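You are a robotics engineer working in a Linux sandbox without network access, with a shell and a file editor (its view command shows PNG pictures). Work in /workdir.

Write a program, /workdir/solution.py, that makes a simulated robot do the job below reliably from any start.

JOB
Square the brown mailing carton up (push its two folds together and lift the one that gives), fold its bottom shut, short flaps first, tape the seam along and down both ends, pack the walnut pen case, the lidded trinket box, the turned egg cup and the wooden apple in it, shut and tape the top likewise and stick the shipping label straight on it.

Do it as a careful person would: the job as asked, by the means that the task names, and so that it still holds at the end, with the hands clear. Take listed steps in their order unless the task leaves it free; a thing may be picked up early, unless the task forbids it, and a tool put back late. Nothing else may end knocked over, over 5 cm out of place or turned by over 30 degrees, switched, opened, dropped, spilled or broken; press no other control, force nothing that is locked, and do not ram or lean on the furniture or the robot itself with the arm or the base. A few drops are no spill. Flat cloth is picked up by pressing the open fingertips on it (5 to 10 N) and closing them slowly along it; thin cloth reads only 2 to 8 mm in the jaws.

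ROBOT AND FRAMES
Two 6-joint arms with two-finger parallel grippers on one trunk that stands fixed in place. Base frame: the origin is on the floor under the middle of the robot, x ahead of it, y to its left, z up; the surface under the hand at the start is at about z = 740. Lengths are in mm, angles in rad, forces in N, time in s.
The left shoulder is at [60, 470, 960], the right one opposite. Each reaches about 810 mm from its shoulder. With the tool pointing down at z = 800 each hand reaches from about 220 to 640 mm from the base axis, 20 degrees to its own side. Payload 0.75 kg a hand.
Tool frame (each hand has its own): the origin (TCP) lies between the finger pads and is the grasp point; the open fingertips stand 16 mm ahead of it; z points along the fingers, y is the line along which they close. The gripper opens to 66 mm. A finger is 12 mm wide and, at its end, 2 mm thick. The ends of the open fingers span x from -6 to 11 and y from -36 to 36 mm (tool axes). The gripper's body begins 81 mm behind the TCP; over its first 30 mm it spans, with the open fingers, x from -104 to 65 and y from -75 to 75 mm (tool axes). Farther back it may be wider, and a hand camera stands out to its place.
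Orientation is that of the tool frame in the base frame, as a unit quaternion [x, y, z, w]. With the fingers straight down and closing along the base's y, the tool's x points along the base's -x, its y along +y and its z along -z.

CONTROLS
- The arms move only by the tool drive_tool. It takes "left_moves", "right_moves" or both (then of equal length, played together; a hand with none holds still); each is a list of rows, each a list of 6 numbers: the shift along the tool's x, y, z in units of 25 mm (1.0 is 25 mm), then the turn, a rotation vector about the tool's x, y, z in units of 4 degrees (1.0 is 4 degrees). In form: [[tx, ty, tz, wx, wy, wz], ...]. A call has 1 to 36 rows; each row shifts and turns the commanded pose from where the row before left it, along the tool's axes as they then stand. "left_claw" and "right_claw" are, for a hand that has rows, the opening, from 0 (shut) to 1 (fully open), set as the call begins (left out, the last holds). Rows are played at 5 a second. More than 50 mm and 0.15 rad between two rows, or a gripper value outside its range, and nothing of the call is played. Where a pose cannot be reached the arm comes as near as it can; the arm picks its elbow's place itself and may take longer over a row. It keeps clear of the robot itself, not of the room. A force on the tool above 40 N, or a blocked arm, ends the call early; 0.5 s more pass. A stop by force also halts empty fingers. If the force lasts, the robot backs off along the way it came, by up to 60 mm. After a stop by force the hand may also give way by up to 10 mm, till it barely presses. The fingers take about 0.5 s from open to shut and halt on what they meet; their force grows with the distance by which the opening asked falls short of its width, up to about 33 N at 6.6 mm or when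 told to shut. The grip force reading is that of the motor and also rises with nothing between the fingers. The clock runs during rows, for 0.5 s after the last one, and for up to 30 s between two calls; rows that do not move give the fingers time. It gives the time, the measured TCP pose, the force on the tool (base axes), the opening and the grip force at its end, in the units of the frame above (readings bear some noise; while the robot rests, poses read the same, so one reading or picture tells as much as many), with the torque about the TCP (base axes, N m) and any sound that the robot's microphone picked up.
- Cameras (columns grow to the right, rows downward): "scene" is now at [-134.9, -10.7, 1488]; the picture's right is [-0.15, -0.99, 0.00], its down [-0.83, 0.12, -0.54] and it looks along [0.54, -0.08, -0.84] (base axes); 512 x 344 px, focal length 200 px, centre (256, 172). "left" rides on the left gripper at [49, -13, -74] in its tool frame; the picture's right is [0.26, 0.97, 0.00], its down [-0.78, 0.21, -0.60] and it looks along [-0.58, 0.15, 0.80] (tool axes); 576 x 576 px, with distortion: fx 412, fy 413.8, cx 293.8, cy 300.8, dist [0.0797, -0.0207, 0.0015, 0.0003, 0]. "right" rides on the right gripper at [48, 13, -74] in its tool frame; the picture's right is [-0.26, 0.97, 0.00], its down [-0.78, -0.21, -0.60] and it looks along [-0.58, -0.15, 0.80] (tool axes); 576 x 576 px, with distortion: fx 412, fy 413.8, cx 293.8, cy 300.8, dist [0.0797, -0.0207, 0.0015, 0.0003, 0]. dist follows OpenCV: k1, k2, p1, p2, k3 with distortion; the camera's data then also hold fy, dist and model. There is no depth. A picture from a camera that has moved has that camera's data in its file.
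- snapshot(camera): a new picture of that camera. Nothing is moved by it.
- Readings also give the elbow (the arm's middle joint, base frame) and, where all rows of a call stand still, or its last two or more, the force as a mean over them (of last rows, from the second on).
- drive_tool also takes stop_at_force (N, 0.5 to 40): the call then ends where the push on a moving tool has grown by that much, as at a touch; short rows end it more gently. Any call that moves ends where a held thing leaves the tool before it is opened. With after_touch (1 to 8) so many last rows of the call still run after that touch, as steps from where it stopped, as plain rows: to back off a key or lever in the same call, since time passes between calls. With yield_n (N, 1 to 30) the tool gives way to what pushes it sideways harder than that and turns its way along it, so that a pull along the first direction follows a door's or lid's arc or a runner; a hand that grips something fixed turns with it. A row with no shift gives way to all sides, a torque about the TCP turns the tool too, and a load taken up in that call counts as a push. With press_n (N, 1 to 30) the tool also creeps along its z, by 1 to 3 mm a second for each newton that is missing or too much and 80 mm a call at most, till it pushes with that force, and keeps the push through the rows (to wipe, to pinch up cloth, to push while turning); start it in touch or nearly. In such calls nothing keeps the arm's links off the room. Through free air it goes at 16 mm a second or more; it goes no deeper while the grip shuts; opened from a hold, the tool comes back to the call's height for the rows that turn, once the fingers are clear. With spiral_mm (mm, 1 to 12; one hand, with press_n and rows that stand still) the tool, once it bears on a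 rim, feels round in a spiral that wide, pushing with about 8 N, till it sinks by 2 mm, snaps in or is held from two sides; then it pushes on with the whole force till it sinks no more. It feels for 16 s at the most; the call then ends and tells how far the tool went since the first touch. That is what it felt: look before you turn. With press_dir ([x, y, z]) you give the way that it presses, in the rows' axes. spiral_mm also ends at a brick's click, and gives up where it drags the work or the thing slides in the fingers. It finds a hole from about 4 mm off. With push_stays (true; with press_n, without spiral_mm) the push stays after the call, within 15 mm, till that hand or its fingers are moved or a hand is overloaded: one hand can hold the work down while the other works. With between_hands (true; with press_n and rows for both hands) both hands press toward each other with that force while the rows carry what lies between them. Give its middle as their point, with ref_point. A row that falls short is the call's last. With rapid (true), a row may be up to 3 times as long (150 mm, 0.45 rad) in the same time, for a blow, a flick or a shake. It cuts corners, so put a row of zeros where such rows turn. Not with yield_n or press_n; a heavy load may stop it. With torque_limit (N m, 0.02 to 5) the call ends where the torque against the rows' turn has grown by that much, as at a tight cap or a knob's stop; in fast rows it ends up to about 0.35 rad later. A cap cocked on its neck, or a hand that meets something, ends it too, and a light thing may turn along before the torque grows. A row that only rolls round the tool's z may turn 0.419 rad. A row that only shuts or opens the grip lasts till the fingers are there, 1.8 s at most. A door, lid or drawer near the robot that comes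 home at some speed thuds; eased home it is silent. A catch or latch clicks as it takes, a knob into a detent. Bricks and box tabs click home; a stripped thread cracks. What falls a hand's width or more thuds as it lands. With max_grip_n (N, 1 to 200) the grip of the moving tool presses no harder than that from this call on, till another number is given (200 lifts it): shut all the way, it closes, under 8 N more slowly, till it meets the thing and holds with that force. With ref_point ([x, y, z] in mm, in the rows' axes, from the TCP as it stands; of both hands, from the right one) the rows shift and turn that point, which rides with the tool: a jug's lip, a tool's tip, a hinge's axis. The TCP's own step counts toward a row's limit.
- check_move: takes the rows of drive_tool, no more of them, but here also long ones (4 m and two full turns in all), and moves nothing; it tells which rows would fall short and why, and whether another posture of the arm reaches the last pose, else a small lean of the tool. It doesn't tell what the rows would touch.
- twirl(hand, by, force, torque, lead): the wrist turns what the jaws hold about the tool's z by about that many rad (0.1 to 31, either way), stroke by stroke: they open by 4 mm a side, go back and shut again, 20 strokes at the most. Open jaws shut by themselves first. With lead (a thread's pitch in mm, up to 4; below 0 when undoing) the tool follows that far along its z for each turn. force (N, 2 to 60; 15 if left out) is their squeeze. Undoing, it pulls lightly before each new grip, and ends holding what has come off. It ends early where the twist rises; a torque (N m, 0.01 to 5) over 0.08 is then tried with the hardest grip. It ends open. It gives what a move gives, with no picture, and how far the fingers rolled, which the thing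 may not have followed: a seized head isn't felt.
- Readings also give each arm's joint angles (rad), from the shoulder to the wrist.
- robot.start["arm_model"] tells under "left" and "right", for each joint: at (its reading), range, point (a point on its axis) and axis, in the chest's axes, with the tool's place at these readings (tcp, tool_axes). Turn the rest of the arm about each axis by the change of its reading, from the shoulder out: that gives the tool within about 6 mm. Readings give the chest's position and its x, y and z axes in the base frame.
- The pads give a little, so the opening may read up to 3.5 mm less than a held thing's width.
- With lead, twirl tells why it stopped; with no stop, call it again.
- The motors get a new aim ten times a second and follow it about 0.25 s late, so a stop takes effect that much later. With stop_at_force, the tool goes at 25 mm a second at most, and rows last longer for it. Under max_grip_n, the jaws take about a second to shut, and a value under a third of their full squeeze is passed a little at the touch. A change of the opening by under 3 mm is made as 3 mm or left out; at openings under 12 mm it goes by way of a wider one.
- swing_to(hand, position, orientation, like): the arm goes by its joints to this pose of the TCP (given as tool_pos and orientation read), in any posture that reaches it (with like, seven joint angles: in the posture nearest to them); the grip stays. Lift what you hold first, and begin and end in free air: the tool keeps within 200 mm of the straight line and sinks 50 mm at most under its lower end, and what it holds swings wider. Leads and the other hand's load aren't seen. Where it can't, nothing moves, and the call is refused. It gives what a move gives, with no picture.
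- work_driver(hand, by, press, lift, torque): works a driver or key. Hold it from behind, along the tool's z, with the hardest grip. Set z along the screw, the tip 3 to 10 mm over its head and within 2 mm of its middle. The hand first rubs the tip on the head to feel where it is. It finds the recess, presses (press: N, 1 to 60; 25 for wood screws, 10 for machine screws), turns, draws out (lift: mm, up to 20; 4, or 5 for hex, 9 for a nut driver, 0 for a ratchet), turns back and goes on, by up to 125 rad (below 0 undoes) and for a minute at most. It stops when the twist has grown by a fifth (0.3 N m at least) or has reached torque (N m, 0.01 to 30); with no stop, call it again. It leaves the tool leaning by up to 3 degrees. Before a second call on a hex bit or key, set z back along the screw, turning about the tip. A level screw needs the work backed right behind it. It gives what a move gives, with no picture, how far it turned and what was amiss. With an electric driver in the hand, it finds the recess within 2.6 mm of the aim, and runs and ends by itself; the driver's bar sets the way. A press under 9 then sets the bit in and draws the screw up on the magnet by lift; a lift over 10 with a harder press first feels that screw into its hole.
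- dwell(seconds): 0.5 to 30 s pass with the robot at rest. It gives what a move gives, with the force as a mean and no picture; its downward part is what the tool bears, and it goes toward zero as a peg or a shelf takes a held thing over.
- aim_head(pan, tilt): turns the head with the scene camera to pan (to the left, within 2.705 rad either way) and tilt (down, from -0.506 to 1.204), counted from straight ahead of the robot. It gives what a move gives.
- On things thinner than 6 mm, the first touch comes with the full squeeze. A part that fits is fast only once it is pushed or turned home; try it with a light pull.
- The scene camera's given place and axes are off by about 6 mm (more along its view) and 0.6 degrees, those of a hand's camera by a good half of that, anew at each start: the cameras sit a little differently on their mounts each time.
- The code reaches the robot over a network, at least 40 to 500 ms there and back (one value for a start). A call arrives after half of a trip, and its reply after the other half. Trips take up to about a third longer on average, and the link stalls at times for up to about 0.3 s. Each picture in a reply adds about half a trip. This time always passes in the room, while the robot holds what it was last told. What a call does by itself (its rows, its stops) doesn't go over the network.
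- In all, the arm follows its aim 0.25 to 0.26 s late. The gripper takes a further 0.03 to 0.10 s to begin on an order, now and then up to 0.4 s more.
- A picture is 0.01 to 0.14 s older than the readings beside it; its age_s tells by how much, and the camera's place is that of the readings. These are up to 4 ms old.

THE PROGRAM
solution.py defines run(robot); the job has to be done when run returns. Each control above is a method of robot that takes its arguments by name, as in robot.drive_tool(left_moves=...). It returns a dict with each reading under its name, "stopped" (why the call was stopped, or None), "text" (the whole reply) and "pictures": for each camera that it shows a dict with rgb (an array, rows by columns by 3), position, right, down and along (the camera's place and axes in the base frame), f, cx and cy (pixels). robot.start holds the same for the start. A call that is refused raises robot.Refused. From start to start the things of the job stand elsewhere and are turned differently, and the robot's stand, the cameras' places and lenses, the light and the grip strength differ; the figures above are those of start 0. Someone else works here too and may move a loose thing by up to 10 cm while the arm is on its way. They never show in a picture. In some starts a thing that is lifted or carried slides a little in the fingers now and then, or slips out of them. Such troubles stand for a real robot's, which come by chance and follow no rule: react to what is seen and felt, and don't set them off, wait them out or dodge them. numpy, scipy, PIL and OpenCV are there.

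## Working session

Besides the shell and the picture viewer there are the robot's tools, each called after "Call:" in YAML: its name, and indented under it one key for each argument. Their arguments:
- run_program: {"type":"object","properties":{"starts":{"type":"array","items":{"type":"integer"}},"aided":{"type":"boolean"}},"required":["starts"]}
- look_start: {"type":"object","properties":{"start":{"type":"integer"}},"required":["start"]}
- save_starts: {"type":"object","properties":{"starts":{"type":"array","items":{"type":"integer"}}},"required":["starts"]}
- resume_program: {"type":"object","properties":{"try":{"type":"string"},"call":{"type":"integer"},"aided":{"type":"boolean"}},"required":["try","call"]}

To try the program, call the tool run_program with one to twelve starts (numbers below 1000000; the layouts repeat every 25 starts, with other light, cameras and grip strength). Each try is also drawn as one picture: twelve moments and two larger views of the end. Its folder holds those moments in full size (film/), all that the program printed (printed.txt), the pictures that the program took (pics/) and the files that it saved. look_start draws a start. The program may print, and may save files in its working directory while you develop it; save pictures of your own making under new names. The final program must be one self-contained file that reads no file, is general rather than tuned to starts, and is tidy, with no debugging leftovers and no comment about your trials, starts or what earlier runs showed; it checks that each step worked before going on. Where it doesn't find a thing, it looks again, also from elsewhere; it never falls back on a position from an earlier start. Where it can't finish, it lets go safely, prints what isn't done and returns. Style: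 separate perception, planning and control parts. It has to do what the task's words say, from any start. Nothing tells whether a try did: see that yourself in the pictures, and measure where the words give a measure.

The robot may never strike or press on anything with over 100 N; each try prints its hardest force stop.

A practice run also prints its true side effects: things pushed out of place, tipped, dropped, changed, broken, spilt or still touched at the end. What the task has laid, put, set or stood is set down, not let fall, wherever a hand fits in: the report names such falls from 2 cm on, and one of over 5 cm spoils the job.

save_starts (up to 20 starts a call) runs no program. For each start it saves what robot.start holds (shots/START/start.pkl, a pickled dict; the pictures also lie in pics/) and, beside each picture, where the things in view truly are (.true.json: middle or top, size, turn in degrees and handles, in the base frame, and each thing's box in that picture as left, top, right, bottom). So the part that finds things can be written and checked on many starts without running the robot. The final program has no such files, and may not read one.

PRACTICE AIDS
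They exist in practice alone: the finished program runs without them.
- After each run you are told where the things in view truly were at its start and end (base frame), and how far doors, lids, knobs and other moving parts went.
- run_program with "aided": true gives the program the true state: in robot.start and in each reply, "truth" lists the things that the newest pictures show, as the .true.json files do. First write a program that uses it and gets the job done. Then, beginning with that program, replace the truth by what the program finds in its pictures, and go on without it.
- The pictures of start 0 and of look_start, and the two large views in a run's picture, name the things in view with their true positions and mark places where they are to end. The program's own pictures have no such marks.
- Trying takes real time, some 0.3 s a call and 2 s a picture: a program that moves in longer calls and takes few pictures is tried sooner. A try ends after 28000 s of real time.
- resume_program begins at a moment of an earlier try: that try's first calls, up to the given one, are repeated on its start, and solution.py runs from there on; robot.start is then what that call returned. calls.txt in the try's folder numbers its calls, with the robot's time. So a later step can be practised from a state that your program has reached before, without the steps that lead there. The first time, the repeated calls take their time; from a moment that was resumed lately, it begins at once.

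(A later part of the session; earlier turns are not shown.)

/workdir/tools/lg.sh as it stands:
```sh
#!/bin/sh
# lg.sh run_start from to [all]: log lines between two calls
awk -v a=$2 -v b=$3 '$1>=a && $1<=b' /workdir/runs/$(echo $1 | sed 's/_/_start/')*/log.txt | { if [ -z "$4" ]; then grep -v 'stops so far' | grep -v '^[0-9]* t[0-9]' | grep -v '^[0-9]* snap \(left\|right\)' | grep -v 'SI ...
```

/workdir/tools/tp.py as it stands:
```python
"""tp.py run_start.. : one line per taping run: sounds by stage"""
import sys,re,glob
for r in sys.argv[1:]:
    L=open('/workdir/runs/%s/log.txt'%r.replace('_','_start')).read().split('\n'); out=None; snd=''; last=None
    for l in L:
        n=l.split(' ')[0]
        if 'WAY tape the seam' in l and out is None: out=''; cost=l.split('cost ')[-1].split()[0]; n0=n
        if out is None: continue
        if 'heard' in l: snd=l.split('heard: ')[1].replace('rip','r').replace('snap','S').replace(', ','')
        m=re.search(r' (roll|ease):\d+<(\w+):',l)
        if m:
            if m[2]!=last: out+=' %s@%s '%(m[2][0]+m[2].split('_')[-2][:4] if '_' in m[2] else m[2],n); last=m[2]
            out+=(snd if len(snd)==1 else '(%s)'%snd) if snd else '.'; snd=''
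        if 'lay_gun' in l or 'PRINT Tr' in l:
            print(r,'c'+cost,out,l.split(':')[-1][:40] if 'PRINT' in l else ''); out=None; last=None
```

```bash
cd /workdir && cat src/62_handling.py
```

```text
# ======================================================================================
# The job: handling the loose things
# ======================================================================================


def grip_on(cell, hand, name, grip):
    """Shuts a hand, which has the pose grip on a thing, and checks by the fingers' gap that it has it."""
    cell.body.claw(0, hand)
    if not -7 < hand.gap - THINGS[name].width < 6:
        raise Failed(f"the fingers missed the {name}")
    hand.held = (name, grip.inverse())
    del cell.things[name]


def let_go(cell, hand, gap, pose):
    """Opens a hand, which leaves the thing that it held at pose."""
    name = hand.held[0]
    if hand.gap < THINGS[name].width - 12:
        raise Failed(f"the {name} has slipped out")
    cell.body.claw(gap, hand)
    hand.held = None
    cell.things[name] = pose


def item_ways(cell, name, goals, tilts, rise=20, without=()):
    carton = cell.carton
    if carton.flaps[0, 0] < -45 * DEG:    # spread flaps give way
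        carton = carton.folded(1.2 * SPREAD)
    return cell.planner([name, *without]).moving(THINGS[name], cell.things[name], goals,
                                                 cell.carton_blocks(carton), tilts, rise)


def move_item(cell, name, goals, tilts, rise=20):
    """Sets an item at the best of goals(), which gives (cost, pose) pairs, and returns its pose
    there. None if no hand can do that."""
    body, ready = cell.body, cell.approach(name, lambda: item_ways(cell, name, goals(), tilts, rise))
    if not ready:
        return None
    hand, (take, put) = ready
    cell.close_in(hand, name, take[1], 45)
    grip_on(cell, hand, name, take.detail.inverse() @ take[1])
    body.move({hand: take[2]}, 80)
    put_down(cell, put)
    return put.detail


def put_down(cell, way):
    body, hand = cell.body, cell.begin(way)
    body.move({hand: way[1]}, 80)
    body.settle(hand)
    body.move({hand: way[2].shifted(0.5 * Z)}, 30)
    let_go(cell, hand, way.gap, way.detail)
    body.move({hand: way[3]}, 80)


def rake(cell, name):
    """Swings an item that is too far to be gripped nearer."""
    body = cell.body
    ready = cell.approach(name, lambda: cell.planner([name]).raking(THINGS[name], cell.things[name], cell.carton_blocks()))
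    if not ready:
        return
    hand, (way,) = ready
    body.move({hand: way[1]}, 50)
    body.settle(hand)
    body.trace({hand: way[2:-1]}, 14, (6, 8))
    cell.things[name] = way.detail[-1]
    body.move({hand: way[-1]}, 60, pushes={hand: 0 * Z})


def take_gun(cell):
    """Lifts the tape gun with the right hand."""
    body, hand = cell.body, cell.right
    _, (way,) = cell.approach("tape gun", lambda: [cell.planner(["tape gun"]).taking_gun(cell.things["tape gun"])])
    cell.close_in(hand, "tape gun", way[1], 45)
    grip_on(cell, hand, "tape gun", GUN_GRIP)
    hand.load = GUN_WEIGHT
    body.move({hand: way[2:]}, 60)


def lay_gun(cell, pose):
    body, hand = cell.body, cell.right
    for look in (True, True, False):
        way = cell.planner().taking_gun(pose, hand.held[1].inverse())
        cell.go(hand, hand.arm.joints(way[-1], way.start))
        body.settle(hand)
        if not (look and cell.has_slid(hand, 8)):
            break
    body.move({hand: way[-2:2:-1]}, 60)
    hand.load = 0.4 * GUN_WEIGHT
    body.move({hand: way[1].toward(way[2], 0.4)}, 40)
    hand.load = 0
    body.press({hand: 0 * Z}, 2)
    let_go(cell, hand, way.gap, pose)
    body.move({hand: way[0]})


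def release(cell, hand):
    """Frees a hand from whatever it was doing: it sets down what it holds, opens and draws back.
    Only the label, which can't be put back, is kept."""
    body = cell.body
    hand.point = np.zeros(3)
    if hand in cell.parked():
        return
    body.press({hand: 0 * Z}, 2)
    if hand.held and hand.gap < THINGS[hand.held[0]].width - 12:
        name, held = hand.held
        cell.things[name] = on_table(*(hand.pose @ held).p[:2], (hand.pose @ held).yaw)
        hand.held, hand.load = None, 0
        cell.fallen |= {name} & set(ITEMS)
    if not hand.held:
        body.claw(max(hand.gap, 24) if hand.gap > 0.5 else 0, hand)
    if not hand.held or hand.held[0] == "peeled label":
        body.move({hand: hand.retreat(60, 25)}, 60)
    elif hand.held[0] == "tape gun":
        cell.has_slid(hand, 8)
        lay_gun(cell, cell.gun_place)
    else:
        name, held = hand.held
        spots = spots_for(cell, name, now=hand.aim @ held)
        way = cell.planner().putting(hand.arm, THINGS[name], held.inverse(), spots, cell.carton_blocks())
        if not way:
            raise Failed(f"there is no place to set the {name} down")
        put_down(cell, way)


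def gun_room(cell):
    """The room that it takes to lift the gun where it lies."""
    way = cell.planner(["tape gun", *ITEMS]).taking_gun(cell.things["tape gun"])
    return swept_room([way], [part for pose in way[1:] for part in GUN.blocks_at(pose @ GUN_GRIP.inverse())])


def spots_for(cell, name, keep_free=None, count=400, now=None):
    """Free places for a thing that stands on the table, or else is at the pose now."""
    rooms = [Room(blocks_of(cell.things, [name]) + cell.carton_blocks() + cell.fixtures), keep_free,
             name in ITEMS and gun_room(cell)]
    return free_spots(name, now or cell.things[name], cell.table, list(filter(None, rooms)), count)


def good_spots(cell, name, keep_free):
    """The free places from which an item can be packed later on."""
    planner = cell.planner(ITEMS)
    return [(cost, spot) for cost, spot in spots_for(cell, name, keep_free, 30) if planner.packs_from(name, spot, 0)]


def put_aside(cell, name, keep_free):
    """Moves a thing out of the room that is to be kept free. False if that can't be done now."""
    if name in ITEMS:
        return any(move_item(cell, name, lambda: spots(cell, name, keep_free), ALL_GRIPS) for spots in (good_spots, spots_for))
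    for _, spot in spots_for(cell, name, keep_free):
        try:
            cell.planner([name]).taking_gun(spot)
        except Failed:
            continue
        take_gun(cell)
        lay_gun(cell, spot)
        cell.gun_place = spot
        return True
    return False


def clear(cell, keep_free, names):
    """Puts the named things aside, and with them the items that hem them in. Returns those for which there is no way."""
    names = sorted(names, key=lambda name: -np.ptp(THINGS[name].skin[:, 0]))    # the big ones first
    hemming = [name for name in ITEMS if name in cell.things and name not in names
               and any(cell.things[name].apart(cell.things[other])[0] < 120 for other in names)]
    while names:
        moved = next((name for name in names + hemming if put_aside(cell, name, keep_free)), None)
        if moved is None:
            break
        (names if moved in names else hemming).remove(moved)
    return names


def fetch(cell, name, goals, tilts, rise=20):
    """As move_item, but if need be the item is first brought to a handier place, and other items
    are cleared out of its way."""
    thing, shoulder = THINGS[name], cell.right.arm.shoulder

    def handier():
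        now = cell.things[name].p
        return [(cost, spot) for cost, spot in spots_for(cell, name) if np.linalg.norm(spot.p - now) > 30
                and np.linalg.norm(spot.p - shoulder) < max(np.linalg.norm(now - shoulder) - 25, 560)]

    for _ in range(6):
        cell.park()
        cell.track()
        cell.seek([each for each in ITEMS if each in cell.things])
        pose = move_item(cell, name, goals, tilts, rise)
        if pose:
            return pose
        if move_item(cell, name, handier, ALL_GRIPS):
            continue
        ways, passed = item_ways(cell, name, handier(), ALL_GRIPS, without=ITEMS), [cell.things[name]]
        if not ways and thing.symmetry:
            ways = cell.planner(ITEMS).raking(thing, cell.things[name], cell.carton_blocks())
            passed = ways and ways[0].detail
        if not ways:
            return None
        keep_free = swept_room(ways[:1], [part for each in passed for part in thing.blocks_at(each)])
        others = [each for each in ITEMS if each in cell.things and each != name
                  and intrudes(keep_free, each, cell.things[each])]
        if clear(cell, keep_free, others):
            return None
        if thing.symmetry and not others:
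            rake(cell, name)
    return None


def pack(cell, name):
    """Puts an item in its place in the carton. If the hand's camera doesn't show it there, it is
    looked for on the table. One that has slipped into the carton may stay as it lies."""
    pose = fetch(cell, name, lambda: slot(cell.carton, name), UPRIGHT_GRIPS, 100)
    hand = cell.left if cell.right in cell.parked() else cell.right
    if pose and is_gone(cell.eyes.view(hand), placed_looks(THINGS[name].looks, pose)):
        cell.park()
        cell.sight(name, cell.eyes.view(), anywhere=True)
    inside = cell.carton.pose.inverse() @ cell.things[name]
    if np.any(np.abs(inside.p[:2]) > [LONG / 2, SHORT / 2]):
        raise Failed(f"the {name} doesn't get into the carton")
    cell.packed[name] = inside
    del cell.things[name]
```

```bash
cd /workdir && cat src/46_planner.py
```

```text
# ======================================================================================
# Planning: the hands' ways for each part of the job
# ======================================================================================


class Planner:
    """Chooses ways for the two arms among the given blocks. Raises Failed where there is none."""

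    def __init__(self, left, right, blocks):
        self.left, self.right, self.blocks = left, right, list(blocks)

    def way(self, what, arms, options, gap, parts=(), carried=(), enough=25.0):
        """The best of options (cost, poses, detail) for one of the arms, clear of parts too."""
        room, options = Room(self.blocks + list(parts)), list(options)
        ways = [best_way(arm, options, gap, room, carried, enough) for arm in arms]
        if not any(ways):
            raise Failed(f"there is no room or reach to {what}")
        return max(filter(None, ways), key=lambda way: min(way.room, enough) - way.cost)

    def viewing(self, arms, target, distance, directions, parts):
        """A pose, if there is one, from which a hand's camera sees target, in one of the directions from it."""
        ways = []
        for arm in arms:
            options = [(k, [looking(arm, target + distance * unit(direction), target, up, 22 * DEG)], None)
                       for k, direction in enumerate(directions) for up in (Z, X, -X, Y, -Y)
                       if abs(unit(direction) @ up) < 0.95]
            ways.append(best_way(arm, options, FULL_GAP, Room(self.blocks + parts), enough=40))
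        return max(filter(None, ways), key=lambda way: min(way.room, 40) - way.cost, default=None)

    # ---- the carton

    def sliding(self, start, goal, lean=FLAT_LEAN):
        """The open fingertips that press the carton flat and take it from start to goal: on its middle, or to
        turn it, on its end."""
        x, across = (75 + SHORT * np.cos(lean), X) if start.apart(goal)[1] > DEG else (SHORT / 2, Y)
        spots = [tip_at(np.array([x, 0, 11]), axes(-Z, sign * across)) for sign in SIGNS]
        options = [(0, [(start @ spot).backed(55 + SHORT * np.sin(lean)), start @ spot, goal @ spot], None) for spot in spots]
        return self.way("slide the carton", [self.right, self.left], options, FULL_GAP)

    def squaring(self, place, lean=2):
        """The ways of the hand that stops the left fold and of the one that lifts the right, from lean
        on. They cost the more, the longer the lever is on which the soft first joint has to push."""
        stop = [stop_pose(place, lean, 18, 70), stop_pose(place, lean), stop_pose(place, 90), stop_pose(place, 90).backed(170)]
        first = fold_pose(place, lean).shifted(8 * place.R[:, 0])
        lift = ([first.shifted(70 * Z), first] + [fold_pose(place, each) for each in (25, 50, 78) if each > lean]
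                + [fold_pose(place, 78, 5), fold_pose(place, 90, 35)] + [overfold_pose(place, each) for each in (90, 115, 145)])
        ways = []
        for what, arm, poses, gap in (("stop the left fold", self.left, stop, 0),
                                      ("lift the right fold", self.right, lift, FULL_GAP)):
            lever = abs((poses[1].p - arm.shoulder) @ place.R[:, 1])
            ways.append(self.way(what, [arm], [(0.4 * max(lever - 375, 0), poses, None)], gap))
        return ways

    def standing_up(self, carton):
        """A pinch of the lying carton's upper wall that stands it at the place of work."""
        goal = at_work(carton)
        path, options = carry_path(carton, goal, [45, 45, 45, 42, 38, 32, 26, 20, 16]), []
        for sign in SIGNS:
            grip = carton.placed(Pose()).hinge(2) @ Pose([0, 0, -3], axes(-Z, sign * X))
            poses = (drawn_back(carton.pose @ grip, ((105, 36), (50, 27), (25, 16)), -carton.pose.R[:, 0])
                     + [pose @ grip for pose in path]
                     + drawn_back(goal.pose @ grip, ((50, 10), (105, 25)), goal.pose.R[:, 0]))
            options.append((0, poses, goal))
        return self.way("stand the carton up", [self.right], options, 56)

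    def tipping(self, carton):
        """The two hands' ways that clasp the carton's ends and lay it on its side. Their detail is
        the outward direction of the wall at each pose."""
        path, ways = carry_path(carton, carton.placed(TIPPED).resting(), [22] * 9), []
        for arm, end in ((self.left, -1), (self.right, 1)):
            options = []
            for roll, first, last in itertools.product(range(0, 360, 30), *[(0, -14, 14)] * 2):
                tilts = np.interp(np.arange(len(path)), [1, len(path) - 2], [first, last]) * DEG
                toward = rx(roll * DEG) @ Y
                poses = [pose @ tip_at(np.array([end * END, -24, 26]),
                                       axes(np.sin(tilt) * toward - end * np.cos(tilt) * X, toward),
                                       x=3.8 + 4.6 * np.clip(tilt / 0.1, -1, 1))
                         for pose, tilt in zip(path, tilts)]
                options.append((0.1 * abs(first - last), [poses[0].backed(25)] + poses + [poses[-1].backed(25)],
                                [end * pose.R[:, 0] for pose in path]))
            ways.append(self.way("tip the carton over", [arm], options, 36))
        return ways

    def spreading(self, carton):
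        """The ways that push both long flaps out from inside, opposite each other, as far as there is room."""
        room, pairs = Room(self.blocks), []
        last = {k: next((angle + 4 for angle in range(-104, -121, -4) if room.clearance(
            dots(carton.flap(k, 0, angle * DEG)([[x, 0, FLAP] for x in range(-102, 103, 12)]))) < 5), -120) for k in (0, 2)}
        for along in (55, 65, 45, 35):
            ways = []
            for arm, k, sign in ((self.left, 2, 1), (self.right, 0, -1)):
                poses = [flap_spread(carton, k, angle, sign * along)
                         for angle in np.linspace(carton.flaps[0, k] / DEG + 14, last[k], 10)]
                ways.append(best_way(arm, [(0.4 * abs(along - 55), [poses[0].shifted(45 * Z)] + poses, None)], 0,
                                     Room(self.blocks + carton.blocks(without=[k]))))
            pairs += [ways] * all(ways)
        if not pairs:
            raise Failed("there is no room or reach to spread the flaps")
        return max(pairs, key=lambda ways: min(min(way.room, 20) - way.cost for way in ways))

    def raising(self, carton):
        """The pinches that bend the long flaps so far that they then stand upright, and draw the carton to its place."""
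        ways = []
        for arm, k in ((self.left, 2), (self.right, 0)):
            options, now = [], carton.flaps[0, k] / DEG
            for sign, side in itertools.product(SIGNS, (30, 15, 45)):
                stages = [(carton, angle) for angle in np.linspace(now, UPRIGHT + (UPRIGHT - now) / 3, 9)]
                poses = [flap_pinch(each, k, angle, (50, FLAP - 24), side, sign) for each, angle in stages + [(at_work(carton), UPRIGHT)]]
                options.append((0.3 * abs(side - 30), [poses[0].backed(50)] + poses, None))
            ways.append(self.way("raise the flaps", [arm], options, 26, carton.blocks(without=[k])))
        return ways

    def folding_short(self, carton):
        """The strokes that fold both short flaps: the left with shut fingers, the right with one
        of its open ones, so that it ends as a wedge between the flaps. They are offset so as to
        push the tube square."""
        angles, parts = (-25, -10, 10, 30, 50, 70, 92), carton.blocks(without=[1, 3])
        shut, spread, offset = [], [], np.clip(1.2 * (90 - carton.lean / DEG), -6, 6)
        for sign, most in itertools.product(SIGNS, (80, 70, 60)):
            stages = zip(angles, (51, 51, 51, 51, 48, 45, 42), np.minimum((80, 80, 75, 58, 46, 42, 42), most))
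            shut.append((0.5 * (80 - most), flap_stroke(carton, 3, offset + 22, stages, sign * X), None))
            stages = zip(angles, (51, 51, 51, 51, 56, 61, 63), np.minimum((80, 80, 72, 55, 36, 16, 0), most))
            spread.append((0.5 * (80 - most), flap_stroke(carton, 1, offset - 22, stages, sign * X, sign * 34), None))
        parts = [part for part in parts if part.size[0] > SHORT + 10]
        return (self.way("fold the near short flap", [self.left], shut, 0, parts),
                self.way("fold the far short flap", [self.right], spread, FULL_GAP, parts))

    def pinching_long(self, carton):
        """The left hand's pinch on the end of its long flap, which folds that over the short ones."""
        options = []
        for side, sign in itertools.product((90, 80, 70, 60, 40, 30), SIGNS):
            spot = ry(side * DEG) @ [0, 0, -26] + [LONG / 2 - 2.5, 0, FLAP - 14 * (side / 90) ** 2]
            poses = [flap_pinch(carton, 2, angle, spot[::2], side, sign)
                     for angle in [*np.linspace(carton.flaps[0, 2] / DEG, 62, 9), 40]]
            options.append((0.15 * abs(90 - side), [poses[0].backed(45)] + poses + [poses[-1].backed(45)], None))
        return self.way("pinch the long flap", [self.left], options, 36)

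    def pushing_long(self, carton, along, gap):
        """The right hand's stroke that folds the other long flap, at that place along it. Its detail is the flap's angles."""
        angles, options = np.linspace(min(carton.flaps[0, 0] / DEG, 30) - 16, 92, 9), []
        for most, sign in itertools.product((36, 28, 20), SIGNS):
            stages = zip(angles, np.linspace(56, 52, 9), np.clip(85 - angles, 6, most))
            options.append((0.8 * (36 - most), flap_stroke(carton, 0, along, stages, sign * Y), angles))
        return self.way("fold the long flap", [self.right], options, gap)

    def holding_shut(self, carton):
        """The left hand's stroke that presses its long flap down with one finger, and ends with the other
        finger across the seam."""
        options = [(0.3 * (45 - most), [
            tips_on_flap(carton, 2, angle, (72, 53), carton.pose.R @ rx(-min(90 - angle, most) * DEG) @ ry(-15 * DEG) @ axes(-Z, -X), y=18)
            for angle in range(0, 91, 15)], None) for most in (45, 35, 25)]
        return self.way("hold the flaps down", [self.left], options, 34)

    def holding_aside(self, carton):
        """The left hand's way down on its long flap, out of the gun's path."""
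        pose = tip_at(carton.pose([-60, 58, LID]), carton.pose.R @ rx(-35 * DEG) @ axes(-Z, -Y), x=-0.8)
        return self.way("hold the carton", [self.left], [(0, [pose.shifted(25 * Z), pose], None)], 40)

    def turning(self, carton):
        """The two hands' ways that turn the shut carton toward its place by opposite corners, as far as they
        reach. Their detail is the carton as it then stands."""
        room, home, plans = Room(self.blocks), at_work(carton).pose, []

        def clearance(points):    # as high up as the label hangs
            return room.clearance(dots([[x, y, TABLE + FEEDER_TOP] for x, y, _ in points]))

        middle = max((home.p - [x, y, 0] for x in (0, 8, 16, 24) for y in (0, 12, 24)),
                     key=lambda p: min(clearance([p]), 142) - 0.1 * np.linalg.norm(p - home.p))
        turn_left = wrap(home.yaw - carton.pose.yaw)
        ways_round = [turn_left] + [turn_left - np.copysign(2 * np.pi, turn_left)] * int(abs(turn_left) > 160 * DEG)
        for whole, most, first in itertools.product(ways_round, (95, 70, 45, 25), range(4)):
            by, ways = np.clip(whole, -most * DEG, most * DEG), []
            track = [carton.placed(carton.pose.toward(Pose(middle, rz(by) @ carton.pose.R), share)) for share in np.linspace(0, 1, 8)]
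            stages = [(track[0], 10), *[(each, 0) for each in track[1:]], (track[-1], 10)]
            for arm, k in ((self.left, first), (self.right, (first + 2) % 4)):
                options = []
                for tilt, sign in itertools.product((0, 15, -15), SIGNS):
                    poses = [behind_corner(each, k, np.sign(by), tilt, sign, off) for each, off in stages]
                    options.append((0.1 * abs(tilt), [poses[0].shifted(45 * Z)] + poses + [poses[-1].shifted(45 * Z)], track[-1]))
                ways.append(best_way(arm, options, 0, room, enough=15))
                if not ways[-1]:
                    break
            if all(ways) and min(map(ball_gap, ways[0].balls, ways[1].balls)) > 15:
                corners = np.concatenate([each.boxes().reshape(-1, 3) for each in track[1:]])
                plans.append((min(way.merit for way in ways) + 0.3 * abs(by) / DEG + 3 * min(clearance(corners), 10), ways))
        if not plans:
            raise Failed("there is no room or reach to turn the carton")
        return max(plans, key=lambda plan: plan[0])[1]

    # ---- tape and label

    def taking_gun(self, pose, grip=GUN_GRIP):
        """The way that lifts the gun. If it can be, the wrist is bent backward, as it is for taping;
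        the forearm only rolls that far if the tool leans a little."""
        choices = sorted((0.12 * abs(swing - 20) + 0.6 * abs(lean - 5) + 0.1 * abs(pull), lean, swing, pull) for lean, swing, pull
                         in itertools.product((0, 5, 8, 11, 14, 18), (-40, -10, 10, 20, 30, 40, 55, 75, 100, 130), (0, 50, -60)))

        def options():
            return ((cost, gun_lift(pose, grip, *choice), None) for cost, *choice in choices)

        way = best_way(self.right, options(), 50, Room(self.blocks), enough=14, backward=True)
        return way if way and way.room > 5 else self.way("take the tape gun", [self.right], options(), 50, enough=14)

    def taping(self, carton, grip=GUN_GRIP):
        """The gun's way over the carton. Its detail is the handle's rise on the far wall and on the near
        one, and the grip to reckon with: a twist of the gun may be left as it is, wholly or in part.
        The more squarely the handle points at a wall, the harder the fingers can press the roller on."""
        out, options = END + ROLLER_RADIUS, []
        for far, near, share in itertools.product((160, 148, 138), (12, 18, 24, 29, 33, 37), (0, 0.3, 0.6)):
            R = grip.toward(GUN_GRIP, share).R
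            reckoned = Pose(ROLLER - R @ grip.inverse()(ROLLER), R)
            stages = [(out + 15, 8, 110), (out, 2, far), (out, 25, far), (out, 50, 120), (90, 76, 92), (85, 64, 68), (-26, 64, 68),
                      (-90, 64, 58), (-out, 43, near_wall_rise(near, 43)), (-out, 2, near), (-out, 2, 62), (-out - 50, 14, 62)]
            if roller_pose(carton, *stages[1])(ROLL)[2] > TABLE + ROLL_RADIUS:
                cost = 1.2 * (near - 12) + 0.5 * (160 - far) + 2 * reckoned.apart(grip)[1] / DEG + share
                options.append((cost, [roller_pose(carton, *stage) @ reckoned for stage in stages], (far, near, reckoned)))
        return self.way("tape the seam", [self.right], sorted(options, key=lambda option: option[0]), GUN.width,
                        carried=GUN.blocks_at(grip.inverse()), enough=12)

    def peeling(self, pose, carton):
        """The way that takes the label off its feeder so that it can be stuck on. Its detail is the grip."""
        plans = []
        for arm, sign, side in itertools.product((self.left, self.right), SIGNS, range(-75, 76, 15)):
            grip = label_grip(side, sign)
            pinch = label_pinch(pose, grip)
            takes = [(0.2 * (70 - back) + 0.15 * abs(side), [pinch.backed(back), pinch, pinch.shifted(pose.R @ [-8, 0, 20]),
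                                                             pinch.shifted(100 * Z).backed(back - 20)], grip) for back in (70, 40)]
            take = best_way(arm, takes, 30, Room(self.blocks + carton.blocks()), enough=15)
            for merit, lay, _ in self.stickings(arm, grip, carton)[:1] if take else ():
                plans.append((merit + take.merit - 2 * np.abs(take.start - lay.start).max(), take))
        if not plans:
            raise Failed("there is no room or reach to move the label")
        return max(plans, key=lambda plan: plan[0])[1]

    def stickings(self, arm, grip, carton):
        """(merit, the way that brings the label down, that of the other hand, which presses its far
        end), best first. The ways' detail is the label's pose on the carton."""
        plans = []
        for heading, flap in itertools.product((0, np.pi), SIGNS):
            goal = carton.pose @ Pose([0, 33 * flap, LID], rz(heading))
            descent = label_descent(goal, grip)
            lay = best_way(arm, [(0, [descent[0].shifted(25 * Z)] + descent + [descent[-1].backed(90)], goal)],
                           8, Room(self.blocks))
            press = lay and best_way(self.left if arm is self.right else self.right,
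                                     label_presses(goal, [38]), 30, Room(self.blocks))
            if press and ball_gap(lay.balls[-2], press.balls[1]) > 5:
                plans.append((lay.merit + press.merit + flap, lay, press))
        return sorted(plans, key=lambda plan: -plan[0])

    def smoothing(self, pose):
        """The way that presses the label, which lies at pose, down from end to end."""
        return self.way("press the label down", [self.left, self.right], label_presses(pose, [38, 12, -14, -40]), 30)

    # ---- the items

    def takes(self, thing, pose, room, tilts):
        """(the tool's pose on the item, way) for the ways to take it, cheapest first. A way's detail
        is the item's pose."""
        for (cost, grip), arm in itertools.product(grips(thing, tilts), (self.right, self.left)):
            options = ((cost, [(each @ grip).backed(105), each @ grip, (each @ grip).shifted(45 * Z)], each)
                       for each in alike(pose, thing.symmetry) if arm.may_reach(pose.p))
            take = best_way(arm, options, min(thing.width + 18, FULL_GAP), room, enough=12)
            if take:
                yield grip, take

    def putting(self, arm, thing, grip, goals, parts, rise=20):
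        """The way that sets an item, held by grip, at the best of goals (cost, pose), or None."""
        options = ((cost, [(each @ grip).shifted(35 * Z).backed(rise), (each @ grip).shifted(35 * Z),
                           each @ grip, (each @ grip).backed(rise + 45)], each)
                   for cost, goal in goals if arm.may_reach(goal.p) for each in alike(goal, thing.symmetry))
        return best_way(arm, options, thing.width + 8, Room(self.blocks + parts), enough=12)

    def moving(self, thing, pose, goals, parts, tilts, rise=20):
        """The ways that take an item at pose and set it at the best of goals (cost, pose), or None."""
        best, top = None, -np.inf
        for grip, take in self.takes(thing, pose, Room(self.blocks + parts), tilts) if goals else ():
            if 24 - take.cost - goals[0][0] <= top:
                break
            put = self.putting(take.arm, thing, grip, goals, parts, rise)
            if put and put.start[4] * take.start[4] > 0:
                score = min(take.room, 12) + min(put.room, 12) - take.cost - put.cost
                if score > top:
                    best, top = (take, put), score
        return best

    def raking(self, thing, pose, parts):
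        """A list with the way, if there is one, of shut fingers that hook behind one end of a long item
        and swing it nearer. Its detail holds the item's poses on the way."""

        def remote(pose):    # how far the wrist has to go to grip it
            return min(np.linalg.norm(pose(170 * end * X) - self.right.shoulder) for end in SIGNS)

        room, options = Room(self.blocks + parts), []
        for each, end, angle in itertools.product(alike(pose, np.pi), SIGNS, (55, 40, 25)):
            track = [each.turned(-end * a * DEG * Z, each(-60 * end * X)) for a in np.linspace(0, angle, 5)]
            gain = remote(each) - remote(track[-1])
            if gain > angle and room.clearance(dots(np.concatenate([on(thing.skin) for on in track[1:]]))) > 4:
                for tilt, skew, sign in itertools.product((15, 25, 35, 45, 52), (0, 25, -25), SIGNS):
                    hook = edge_at(np.array([52 * end, 20, 26]), rz(skew * DEG) @ rx(tilt * DEG) @ axes(-Z, sign * Y), 16, -sign)
                    behind = hook.shifted(8 * Y)
                    poses = [(each @ behind).shifted(55 * Z), each @ behind, *[on @ hook for on in track[1:]],
                             (track[-1] @ behind).shifted(55 * Z)]
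                    options.append((0.5 * tilt + 0.1 * abs(skew) - 0.1 * gain, poses, track))
        return list(filter(None, [best_way(self.right, options, 0, room, enough=15)]))

    def packs_from(self, name, pose, rakes=1):
        """Whether an item at pose can be packed once the carton stands open, or at least be moved by the right hand."""
        thing, carton = THINGS[name], open_carton().folded(1.2 * SPREAD)
        parts = carton.blocks()
        return (any(take.arm is self.right and take.room > 8
                    for _, take in self.takes(thing, pose, Room(self.blocks + parts), ALL_GRIPS))
                or bool(self.moving(thing, pose, slot(carton, name), parts, UPRIGHT_GRIPS, 100))
                or any(way.room > 8 and self.packs_from(name, way.detail[-1], 0)
                       for way in (self.raking(thing, pose, parts) if thing.symmetry and rakes else ())))


# ======================================================================================
# Planning: the use of the table
# ======================================================================================


def later_ways(planner):
    """The ways and the carton's blocks for all that is done to it once it stands."""
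    open_down, open_up = Carton(WORK).resting(), open_carton()
    tipped = open_down.folded(90).placed(TIPPED).resting()
    ways = [*planner.tipping(open_down.folded(90)), planner.standing_up(tipped.over()),
            *planner.spreading(open_up), *planner.raising(open_up.folded(SPREAD)),
            *planner.folding_short(open_up), planner.pinching_long(open_up), planner.taping(open_up)]
    under_flaps = block([-END - 15, -SHORT - 15, 0], [END + 15, SHORT + 15, HEIGHT]).placed(PACKING)
    return ways, open_down.blocks() + tipped.blocks() + [under_flaps]


def early_ways(planner, places):
    """The same for sliding the flat carton through places, squaring it at the last and standing it up."""
    place = places[-1]
    slid = place @ Pose([-30, 0, 0])
    ways = [*planner.squaring(place), planner.standing_up(lying_carton(slid, SQUARE))]
    cartons = [lying_carton(each, lean * DEG) for each, lean in ((place, 45), (place, 90), (slid, 115), (slid, 145))]
    for start, goal in zip(places, places[1:]):
        ways.append(planner.sliding(start, goal))
        cartons += [lying_carton(start.toward(goal, share), FLAT_LEAN) for share in (0.35, 0.7, 1)]
    return ways, [part for carton in cartons for part in carton.blocks()]


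def slidings(start):
    """(cost, places) for the ways to shift and turn the flat carton, cheapest first."""
    plans, askew = [], [wrap(yaw * DEG - start.yaw) for yaw in (-87, -80)]
    for by in {0.0} | {np.clip(by, -most * DEG, most * DEG) for by in askew for most in (10, 20, 40) if abs(by) > 6 * DEG}:
        turning = (6 + 0.1 * abs(by) / DEG) * bool(by)
        plans.append((turning, [start] + [swung(start, by)] * bool(by)))
        for x, y in itertools.product(range(366, 427, 12), range(-215, -105, 15)):
            place = on_table(x, y, start.yaw + by)
            cost = turning + 6 + 0.03 * (start.apart(place)[0] + np.hypot(x - 400, y + 165))
            plans += [(cost, [start, *between, place]) for between in ([[swung(start, by)], [swung(place, -by)]] if by else [[]])]
    return sorted(plans, key=lambda plan: plan[0])


def swept_room(ways, blocks):
    """The room that ways and blocks take up as low down as things stand."""
    balls = np.concatenate([each for way in ways for each in way.balls])
    return Room(blocks, balls[balls[:, 2] - balls[:, 3] < TABLE + 90])


def distance_to(room, name, pose, step=1):
    return room.clearance(dots(pose(THINGS[name].skin[::step])))


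def intrudes(room, name, pose, margin=12.0):
    return any(distance_to(room, name, pose, step) < margin for step in (17, 1))    # a few points tell most cases


def plan_workplace(left, right, fixtures, table, things, start, stuck):
    """Where the flat carton, now at start, is best squared up: the places that it is to be slid to, the
    room that is needed for the job then, and the things that stand in it. The stuck ones have to stay."""
    bare = Planner(left, right, fixtures + blocks_of(things, ITEMS))
    stuck = stuck + [name for name in ITEMS
                     if not any(bare.takes(THINGS[name], things[name], Room(bare.blocks), ALL_GRIPS))]
    best, least = None, np.inf
    for fixed, extra in ((stuck + ["tape gun"], 0), (stuck, 30)):
        planner = Planner(left, right, fixtures + blocks_of({name: things[name] for name in fixed}))
        later = None
        for cost, places in slidings(start):
            if extra + cost >= least:
                break
            try:
                ways, blocks = early_ways(planner, places)
                later = later or later_ways(planner)
            except Failed:
                continue
            gap = min(distance_to(Room(blocks), name, things[name]) for name in fixed)
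            if gap > 0:
                room = swept_room(ways + later[0], blocks + later[1])
                loose = [name for name in things if name not in fixed and intrudes(room, name, things[name])]
                cost += (extra + 3 * len(loose) + 2 * max(0, 15 - min(way.room for way in ways[:2]))
                         + 3 * max(0, 7 - gap) + sum(way.cost for way in ways))
                if cost < least and "tape gun" in loose:
                    rooms = [room, Room(planner.blocks + lying_carton(start, FLAT_LEAN).blocks())]
                    spots = free_spots("tape gun", things["tape gun"], table, rooms, 1)
                    cost += spots[0][0] if spots else np.inf
                if cost < least:
                    best, least = (places[1:], room, loose), cost
    if best is None:
        raise Failed("there is no place to square the carton up")
    return best


def free_spots(name, pose, table, rooms, count):
    """(cost, pose) for the best places on the table, clear of rooms, where a thing that is now at
    pose could stand. Cheap are those that the right arm, which packs, reaches with ease, and for what
    may roll, those far from the table's edge."""
    thing, shoulder, spots = THINGS[name], Arm("right").shoulder, []
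    for x, y in itertools.product(range(240, 660, 20), range(-800, 400, 15)):
        outward = np.array([x, y]) - shoulder[:2]
        cost = np.clip(0.08 * (np.linalg.norm(outward) - 520), 0, 12) + 0.006 * np.hypot(x - pose.p[0], y - pose.p[1])
        if not thing.symmetry:
            cost += 0.06 * max(0, 130 - cv2.pointPolygonTest(table, (x, y), True))
        yaws = {"pen case": np.arctan2(*outward[::-1]) + np.array([0, 0.5, -0.5, SQUARE]),
                "tape gun": pose.yaw + np.array([0, 0.2, -0.2, -0.4, 0.4] if outward[1] < 150 else [])}
        spots += [(cost + k, on_table(x, y, yaw)) for k, yaw in enumerate(yaws.get(name, [pose.yaw]))]
    rim = cv2.convexHull(np.float32(thing.skin[thing.skin[:, 2] < 1, :2]))[:, 0]
    for margin in (18,) if name in ITEMS else (18, 11, 5):
        free = ((cost + 2 * (18 - margin), spot) for cost, spot in sorted(spots, key=lambda each: each[0])
                if all(cv2.pointPolygonTest(table, tuple(spot([*xy, 0])[:2]), True) > 5 for xy in 0.72 * rim)
                and not any(intrudes(room, name, spot, margin) for room in rooms))
        best = list(itertools.islice(free, count))
        if best:
            return best
    return []
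```

```bash
cd /workdir && grep -n 'STEP\|PRINT' runs/082_start94/log.txt | cut -c1-150 | head -12; W=220 tools/lg.sh 082_94 518 570 | grep -v TEXT | cut -c1-220; python3 tools/tp.py 082_94 | cut -c1-200 | head -60
```

```text
1:0 STEP 0 look round t0
51:42 STEP 1 make room t87
388:253 STEP 2 square the carton up t406
444:300 STEP 3 stand it bottom up t492
473:325 STEP 4 fold the bottom shut t526
567:409 STEP 5 tape the bottom t638
709:531 PRINT Trouble with the step 'tape the bottom': the tape isn't on all of the seam.
711:531 PRINT failed at call 531
747:565 PRINT Trouble with the step 'tape the bottom': there is no room or reach to turn the carton.
749:565 PRINT failed at call 565
756:571 PRINT Trouble with the step 'tape the bottom': there is no room or reach to turn the carton.
758:571 PRINT failed at call 571
523 snap scene lbf=90
525 TRACK check_tape:2974<tape:3142 [360. -74.4 861.8] yaw -46.3 lean 90.0 [90. 90. 90. 90.] err [ 1.7 -0.9 0.8] spread 0.0 yaw 0.1 0.2s
531 PRINT Trouble with the step 'tape the bottom': the tape isn't on all of the seam.
531 at attempt:3165 > <lambda>:3076 > tape:3142 > check_tape:2985
531 PRINT failed at call 531
534 snap scene lbf=90
535 snap scene lbf=90
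537 TRACK turn_round:2766<hold_shut:2783 [360.1 -74.3 861.8] yaw 133.7 lean 90.0 [90. 90. 90. 90.] err [ 1.8 -0.9 0.8] spread 0.0 yaw 0.2 0.2s
563 snap scene 
565 TRACK turn_round:2766<hold_shut:2783 [359.9 -79.2 861.8] yaw -155.5 lean 90.0 [90. 90. 90. 90.] err [ 1.3 -1.9 0.8] spread 0.0 yaw -0.1 0.2s
565 PRINT Trouble with the step 'tape the bottom': there is no room or reach to turn the carton.
565 at attempt:3165 > <lambda>:3076 > tape:3137 > hold_shut:2783 > turn_round:2768 > turning:1581
565 PRINT failed at call 565
568 snap scene 
569 snap scene 
082_94 c0  ufar@456 ...r...r ofar@464 r......r. aalon@477 .r.rrrrr onear@485 ...... dnear@491 ...... cut@497 .....S 
```

```bash
cd /workdir && cat src/66_taping.py
```

```text
# ======================================================================================
# The job: tape and label
# ======================================================================================


class TapeRun:
    """One strip of tape, laid by the right hand with the gun while the left presses on the flaps.
    A stage of it is the roller's x and z in the carton's frame, and the rise of the gun's handle.
    The gun is heard to rip for every few centimetres that stick, and to snap where the tape parts."""

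    OUT, TOP = END + ROLLER_RADIUS, LID + ROLLER_RADIUS

    def __init__(self, cell):
        self.cell, self.body, self.hand = cell, cell.body, cell.right
        cell.begin(cell.planner().taping(cell.carton))
        self.carton = cell.track()
        cell.has_slid(self.hand, 3)
        grip = self.hand.held[1].inverse()
        if np.linalg.norm(grip(FINGERTIP * Z) - GUN_GRIP(FINGERTIP * Z)) > 10 or grip.apart(GUN_GRIP)[1] > 20 * DEG:
            raise Failed("the tape gun has slid in the fingers")
        self.way = cell.planner().taping(self.carton, grip)
        self.far_rise, self.near_rise, self.grip = self.way.detail
        self.ahead, self.across = -self.carton.pose.R[:, 0], self.carton.pose.R[:, 1]
        self.hand.point = self.hand.held[1](ROLLER)
        self.offset = np.zeros(3)    # what the roller's place reads more than it is felt to be
        self.snug = self.hand.gap

    @property
    def twist(self):
        """How far the gun has turned about the tool's z, its handle prying the fingers open."""
        hand, tool = self.hand, self.hand.pose
        torque = np.cross(tool.R @ hand.held[1](GUN_CENTRE), -hand.load * Z) - np.cross(tool.R @ hand.point, hand.push)
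        return np.sign(torque @ tool.R[:, 2]) * 5 * DEG * np.clip(hand.gap - self.snug, 0, 4)

    @property
    def give(self):
        """How far the roller has yielded by that."""
        return self.hand.pose.R @ np.cross(self.twist * Z, self.hand.point) @ self.carton.pose.R

    @property
    def roller(self):
        return self.carton.pose.inverse()(self.hand.pose(self.hand.point)) + self.give - self.offset

    def feel(self, at, axis=0, most=16):
        """Notes that the face on which the roller is pressed puts it at that place on the axis."""
        offset = self.offset[axis] + self.roller[axis] - at
        if abs(offset) > most + 6 and self.cell.has_slid(self.hand, 22):
            raise Failed("the tape gun has slid in the fingers")
        self.offset[axis] = np.clip(offset, -most, most)

    def roll(self, stages, press=None):
        """Goes through stages, pressing the roller on with press. Returns what was heard."""
        mark = len(self.body.sounds)
        way = np.zeros(3) if press is None else unit(press) @ self.carton.pose.R
        for x, z, rise in stages:
            self.snug = min(self.snug, self.hand.gap)
            x, _, z = np.array([x, 0, z]) + self.offset - self.give * (1 - np.abs(way))
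            pose = roller_pose(self.carton, x, z, rise - max(self.twist / DEG, 0)) @ self.grip
            self.hand.lean_in(12, 12, press)
            self.body.move({self.hand: pose}, 60, rows=2)
        return self.body.sounds[mark:]

    def ease(self, stage):
        """Goes to a stage with no push but what it takes to stay over the seam."""
        push = self.hand.push @ self.across * self.across
        pose = roller_pose(self.carton, stage[0] + self.offset[0], *stage[1:]) @ self.grip
        self.body.move({self.hand: pose}, 50, rows=2, pushes={self.hand: push})

    def up_far_wall(self):
        out, rise, left = self.OUT, self.far_rise, self.cell.left
        self.body.press({left: left.push * [1, 1, 0] - 16 * Z}, 2)
        for force in (6, 8, 10):
            self.roll([(out + 10, 8, rise - 15), (out + 6, 6, rise), (out + 4, 4, rise)])
            self.roll([(out, 4, rise)], 0.6 * force * self.ahead)
            self.feel(out)
            self.roll([(out, 4, rise)], force * self.ahead)
            self.feel(out)
            if "rip" in self.roll([(out, z, rise) for z in (8, 19, 30)], force * self.ahead):
                return
            self.ease((out + 12, 25, rise))
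        raise Failed("the tape doesn't catch")

    def over_far_edge(self):
        """Lifts the roller over the ends of the long flaps, on which it would hook."""
        out, top, rise = self.OUT, self.TOP, min(self.far_rise - 5, 142)
        self.roll([(out, 38, rise), (out, 45, rise)], 5.5 * self.ahead)
        self.roll([(out, 46, 128)], 1.5 * self.ahead)
        self.feel(out)
        for x in (92, 82):
            self.ease((out + 3, top + 14, 112))
            self.roll([(out - 8, top + 14, 104), (x, top + 13, 96), (x, top + 9, 92)])
            self.roll([(x, top, 90)], -4 * Z)
            self.roll([(x - 4, top, 90)], -8 * Z)
            if self.roller[0] < 100 and self.roller[2] > top - 8:
                return
        raise Failed("the roller doesn't get over the edge")

    def along_seam(self):
        body, left, force = self.body, self.cell.left, 9.5
        body.move({left: left.aim.shifted(30 * Z)}, 40, pushes={left: 0 * Z})
        aside = self.cell.planner().holding_aside(self.carton)
        self.cell.begin(aside)
        body.move({left: aside[1]}, 40)
        body.press({left: -18 * Z}, 4)
        self.roll([(85, self.TOP, 78), (82, self.TOP, 68), (68, self.TOP, 68)], -force * Z)
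        for x, rise in zip(range(38, -91, -32), (68, 68, 68, 64, 58)):
            self.feel(self.TOP, 2, 8)
            force += 1.5 * ("rip" not in self.roll([(x, self.TOP, rise)], -force * Z))
            if force > 13 or self.roller[0] > x + 20:
                raise Failed("the roller doesn't run along the seam")

    def at_near_wall(self, z, off=0):
        return -self.OUT - off, z, near_wall_rise(self.near_rise, z)

    def over_near_edge(self):
        """Rolls on till the roller is felt to drop, and brings it to the wall below the edge."""
        level = self.roller[2]
        for x in range(-100, -150, -7):
            self.roll([(x, self.TOP - 1, 44)], -5.5 * Z)
            if x < -105 and self.roller[2] < level - 7:
                break
        self.offset = X * min(x + self.offset[0] + self.OUT - 6, 0)
        self.ease(self.at_near_wall(45, 4))
        self.roll([self.at_near_wall(43, 3)])
        self.roll([self.at_near_wall(41)], -2.5 * self.ahead)

    def down_near_wall(self):
        """Rolls down, never back, as the pull of the tape keeps the gun from twisting."""
        z, force, heard = 41, 4.8, ""
        while z > 3:
            self.feel(-self.OUT)
            z = max(min(z - 6.5, self.roller[2] - 3), 3)
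            heard += self.roll([self.at_near_wall(z)], -force * self.ahead)
            force = min(force + 1.4 * ("rip" not in heard and z < 30), 8)

    def cut(self):
        """Tilts the blade into the tape, and draws the gun away."""
        for (z, force), angle in itertools.product(((4, 3.5), (16, 5), (28, 6)), (41, 49, 56, 62, 68)):
            if self.roll([(-self.OUT, z, angle)], -force * self.ahead).endswith("snap"):
                break
        self.body.move({self.hand: self.way[-1]}, 30, pushes={self.hand: 0 * Z})
        if not self.body.sounds.endswith("snap"):
            raise Failed("the blade doesn't cut the tape")

    def lay(self):
        """Lays the strip. False if it has parted on the way."""
        body, left = self.body, self.cell.left
        self.up_far_wall()
        body.sounds = ""
        self.over_far_edge()
        self.along_seam()
        self.over_near_edge()
        whole = "snap" not in body.sounds
        self.down_near_wall()
        self.cut()
        self.hand.point = np.zeros(3)
        body.move({self.hand: self.way[-1].shifted(60 * Z)}, 50)
        body.press({left: 0 * Z}, 2)
        body.move({left: left.retreat(90)})
        return whole


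def check_tape(cell):
    """Looks at the seam from both ends. Glare may hide the tape on top from one of them. The roller
    can be pressed harder on the far end, so a near end that is still bare is to become the far one."""
    cell.park()
    carton, seam, ends = cell.track(), [], []
    for end, hand in ((-1, cell.left), (1, cell.right)):
        outward, across = end * carton.pose.R[:, 0], carton.pose.R[:, 1]
        directions = [outward + up * Z + side * across for up in (1.0, 1.5) for side in (0, -0.4, 0.4)]
        view = cell.look_at([hand], carton.pose([end * (END - 15), 0, LID]), 280, directions) or cell.eyes.view()
        cell.park(hand)
        seam.append(taped_share(view, carton, [[x, 0, LID] for x in range(-95, 100, 10)]))
        ends.append(taped_share(view, carton, [[end * END, 0, z] for z in range(16, 44, 5)]))
    if ends[0] < 0.7 <= ends[1]:
        cell.carton = carton.reversed()
    if min(max(seam), *ends) < 0.7:
        raise Failed("the tape isn't on all of the seam")


def take_label(cell):
    """Peels the label off its feeder, and holds it over the carton."""
    body = cell.body
    cell.park()
    cell.track()
    cell.seek(["label"])
    hand, (way,) = cell.approach("label", lambda: [cell.planner(["label"]).peeling(cell.things["label"], cell.carton)])
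    body.settle(hand)
    body.arrive(hand, way[1], 40)
    body.claw(0, hand)
    body.move({hand: way[2]}, 20)
    body.move({hand: way[3]}, 40)
    hand.held, pose = ("peeled label", way.detail.inverse()), cell.things["label"]
    cell.begin(cell.planner().stickings(hand.arm, way.detail, cell.carton)[0][1])
    left_behind = find_on_table(cell.eyes.view(), THINGS["label"].looks, 2 * np.pi, pose)
    if left_behind and left_behind.apart(pose)[0] < 12:
        hand.held = None
        raise Failed("the fingers missed the label")


def stick_label(cell):
    """Lays the label along the seam, and lets go of it once the other hand presses on its far end."""
    body, hand = cell.body, cell.left if cell.left.held else cell.right
    if not hand.held:
        return
    plans = cell.planner().stickings(hand.arm, hand.held[1].inverse(), cell.track())
    if not plans:
        raise Failed("there is no room or reach to lay the label")
    _, lay, press = plans[0]
    cell.begin(lay)
    body.settle(hand)
    body.move({hand: lay[1:-1]}, 20)
    cell.label, hand.held = lay.detail, None
    body.settle(hand)
    presser = cell.begin(press)
    dab(body, presser, press[1])
    body.claw(lay.gap, hand)
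    body.move({hand: hand.aim.shifted(lay.detail.R @ [-25, 0, 2])}, 15)
    body.move({hand: hand.retreat(70)})
    body.move({presser: press[0]}, 30, pushes={presser: 0 * Z})


def dab(body, hand, pose):
    """Presses the fingertips down at pose."""
    body.move({hand: pose.shifted(24 * Z)}, 60)
    body.move({hand: pose.shifted(2 * Z)}, 30)
    body.bear_down(hand, 6)


def smooth_label(cell):
    """Looks where the label lies, presses all of it down, and checks that it is straight."""
    body = cell.body
    for look in (True, False):
        cell.park()
        view = cell.look_at(cell.free_hands(), cell.label.p, 260, [Z, Z - 0.4 * X, Z - X]) or cell.eyes.view()
        seen = find_on_table(view, {"white": [LABEL.corners + (cell.label.p[2] - TABLE) * Z]}, np.pi,
                             on_table(*cell.label.p[:2], cell.label.yaw))
        if not seen:
            raise Failed("the label isn't on the carton")
        cell.label = Pose([*seen.p[:2], cell.label.p[2]], seen.R)
        if look:
            way = cell.planner().smoothing(cell.label)
            hand = cell.alone(way)
            for pose in way[1:]:
                dab(body, hand, pose)
                body.move({hand: pose.shifted(24 * Z)}, 30, pushes={hand: 0 * Z})
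            body.move({hand: hand.retreat(80)})
    cell.park()
    if abs(wrap(cell.label.yaw - cell.carton.pose.yaw, np.pi)) > 8 * DEG:
        raise Failed("the label is askew")
```

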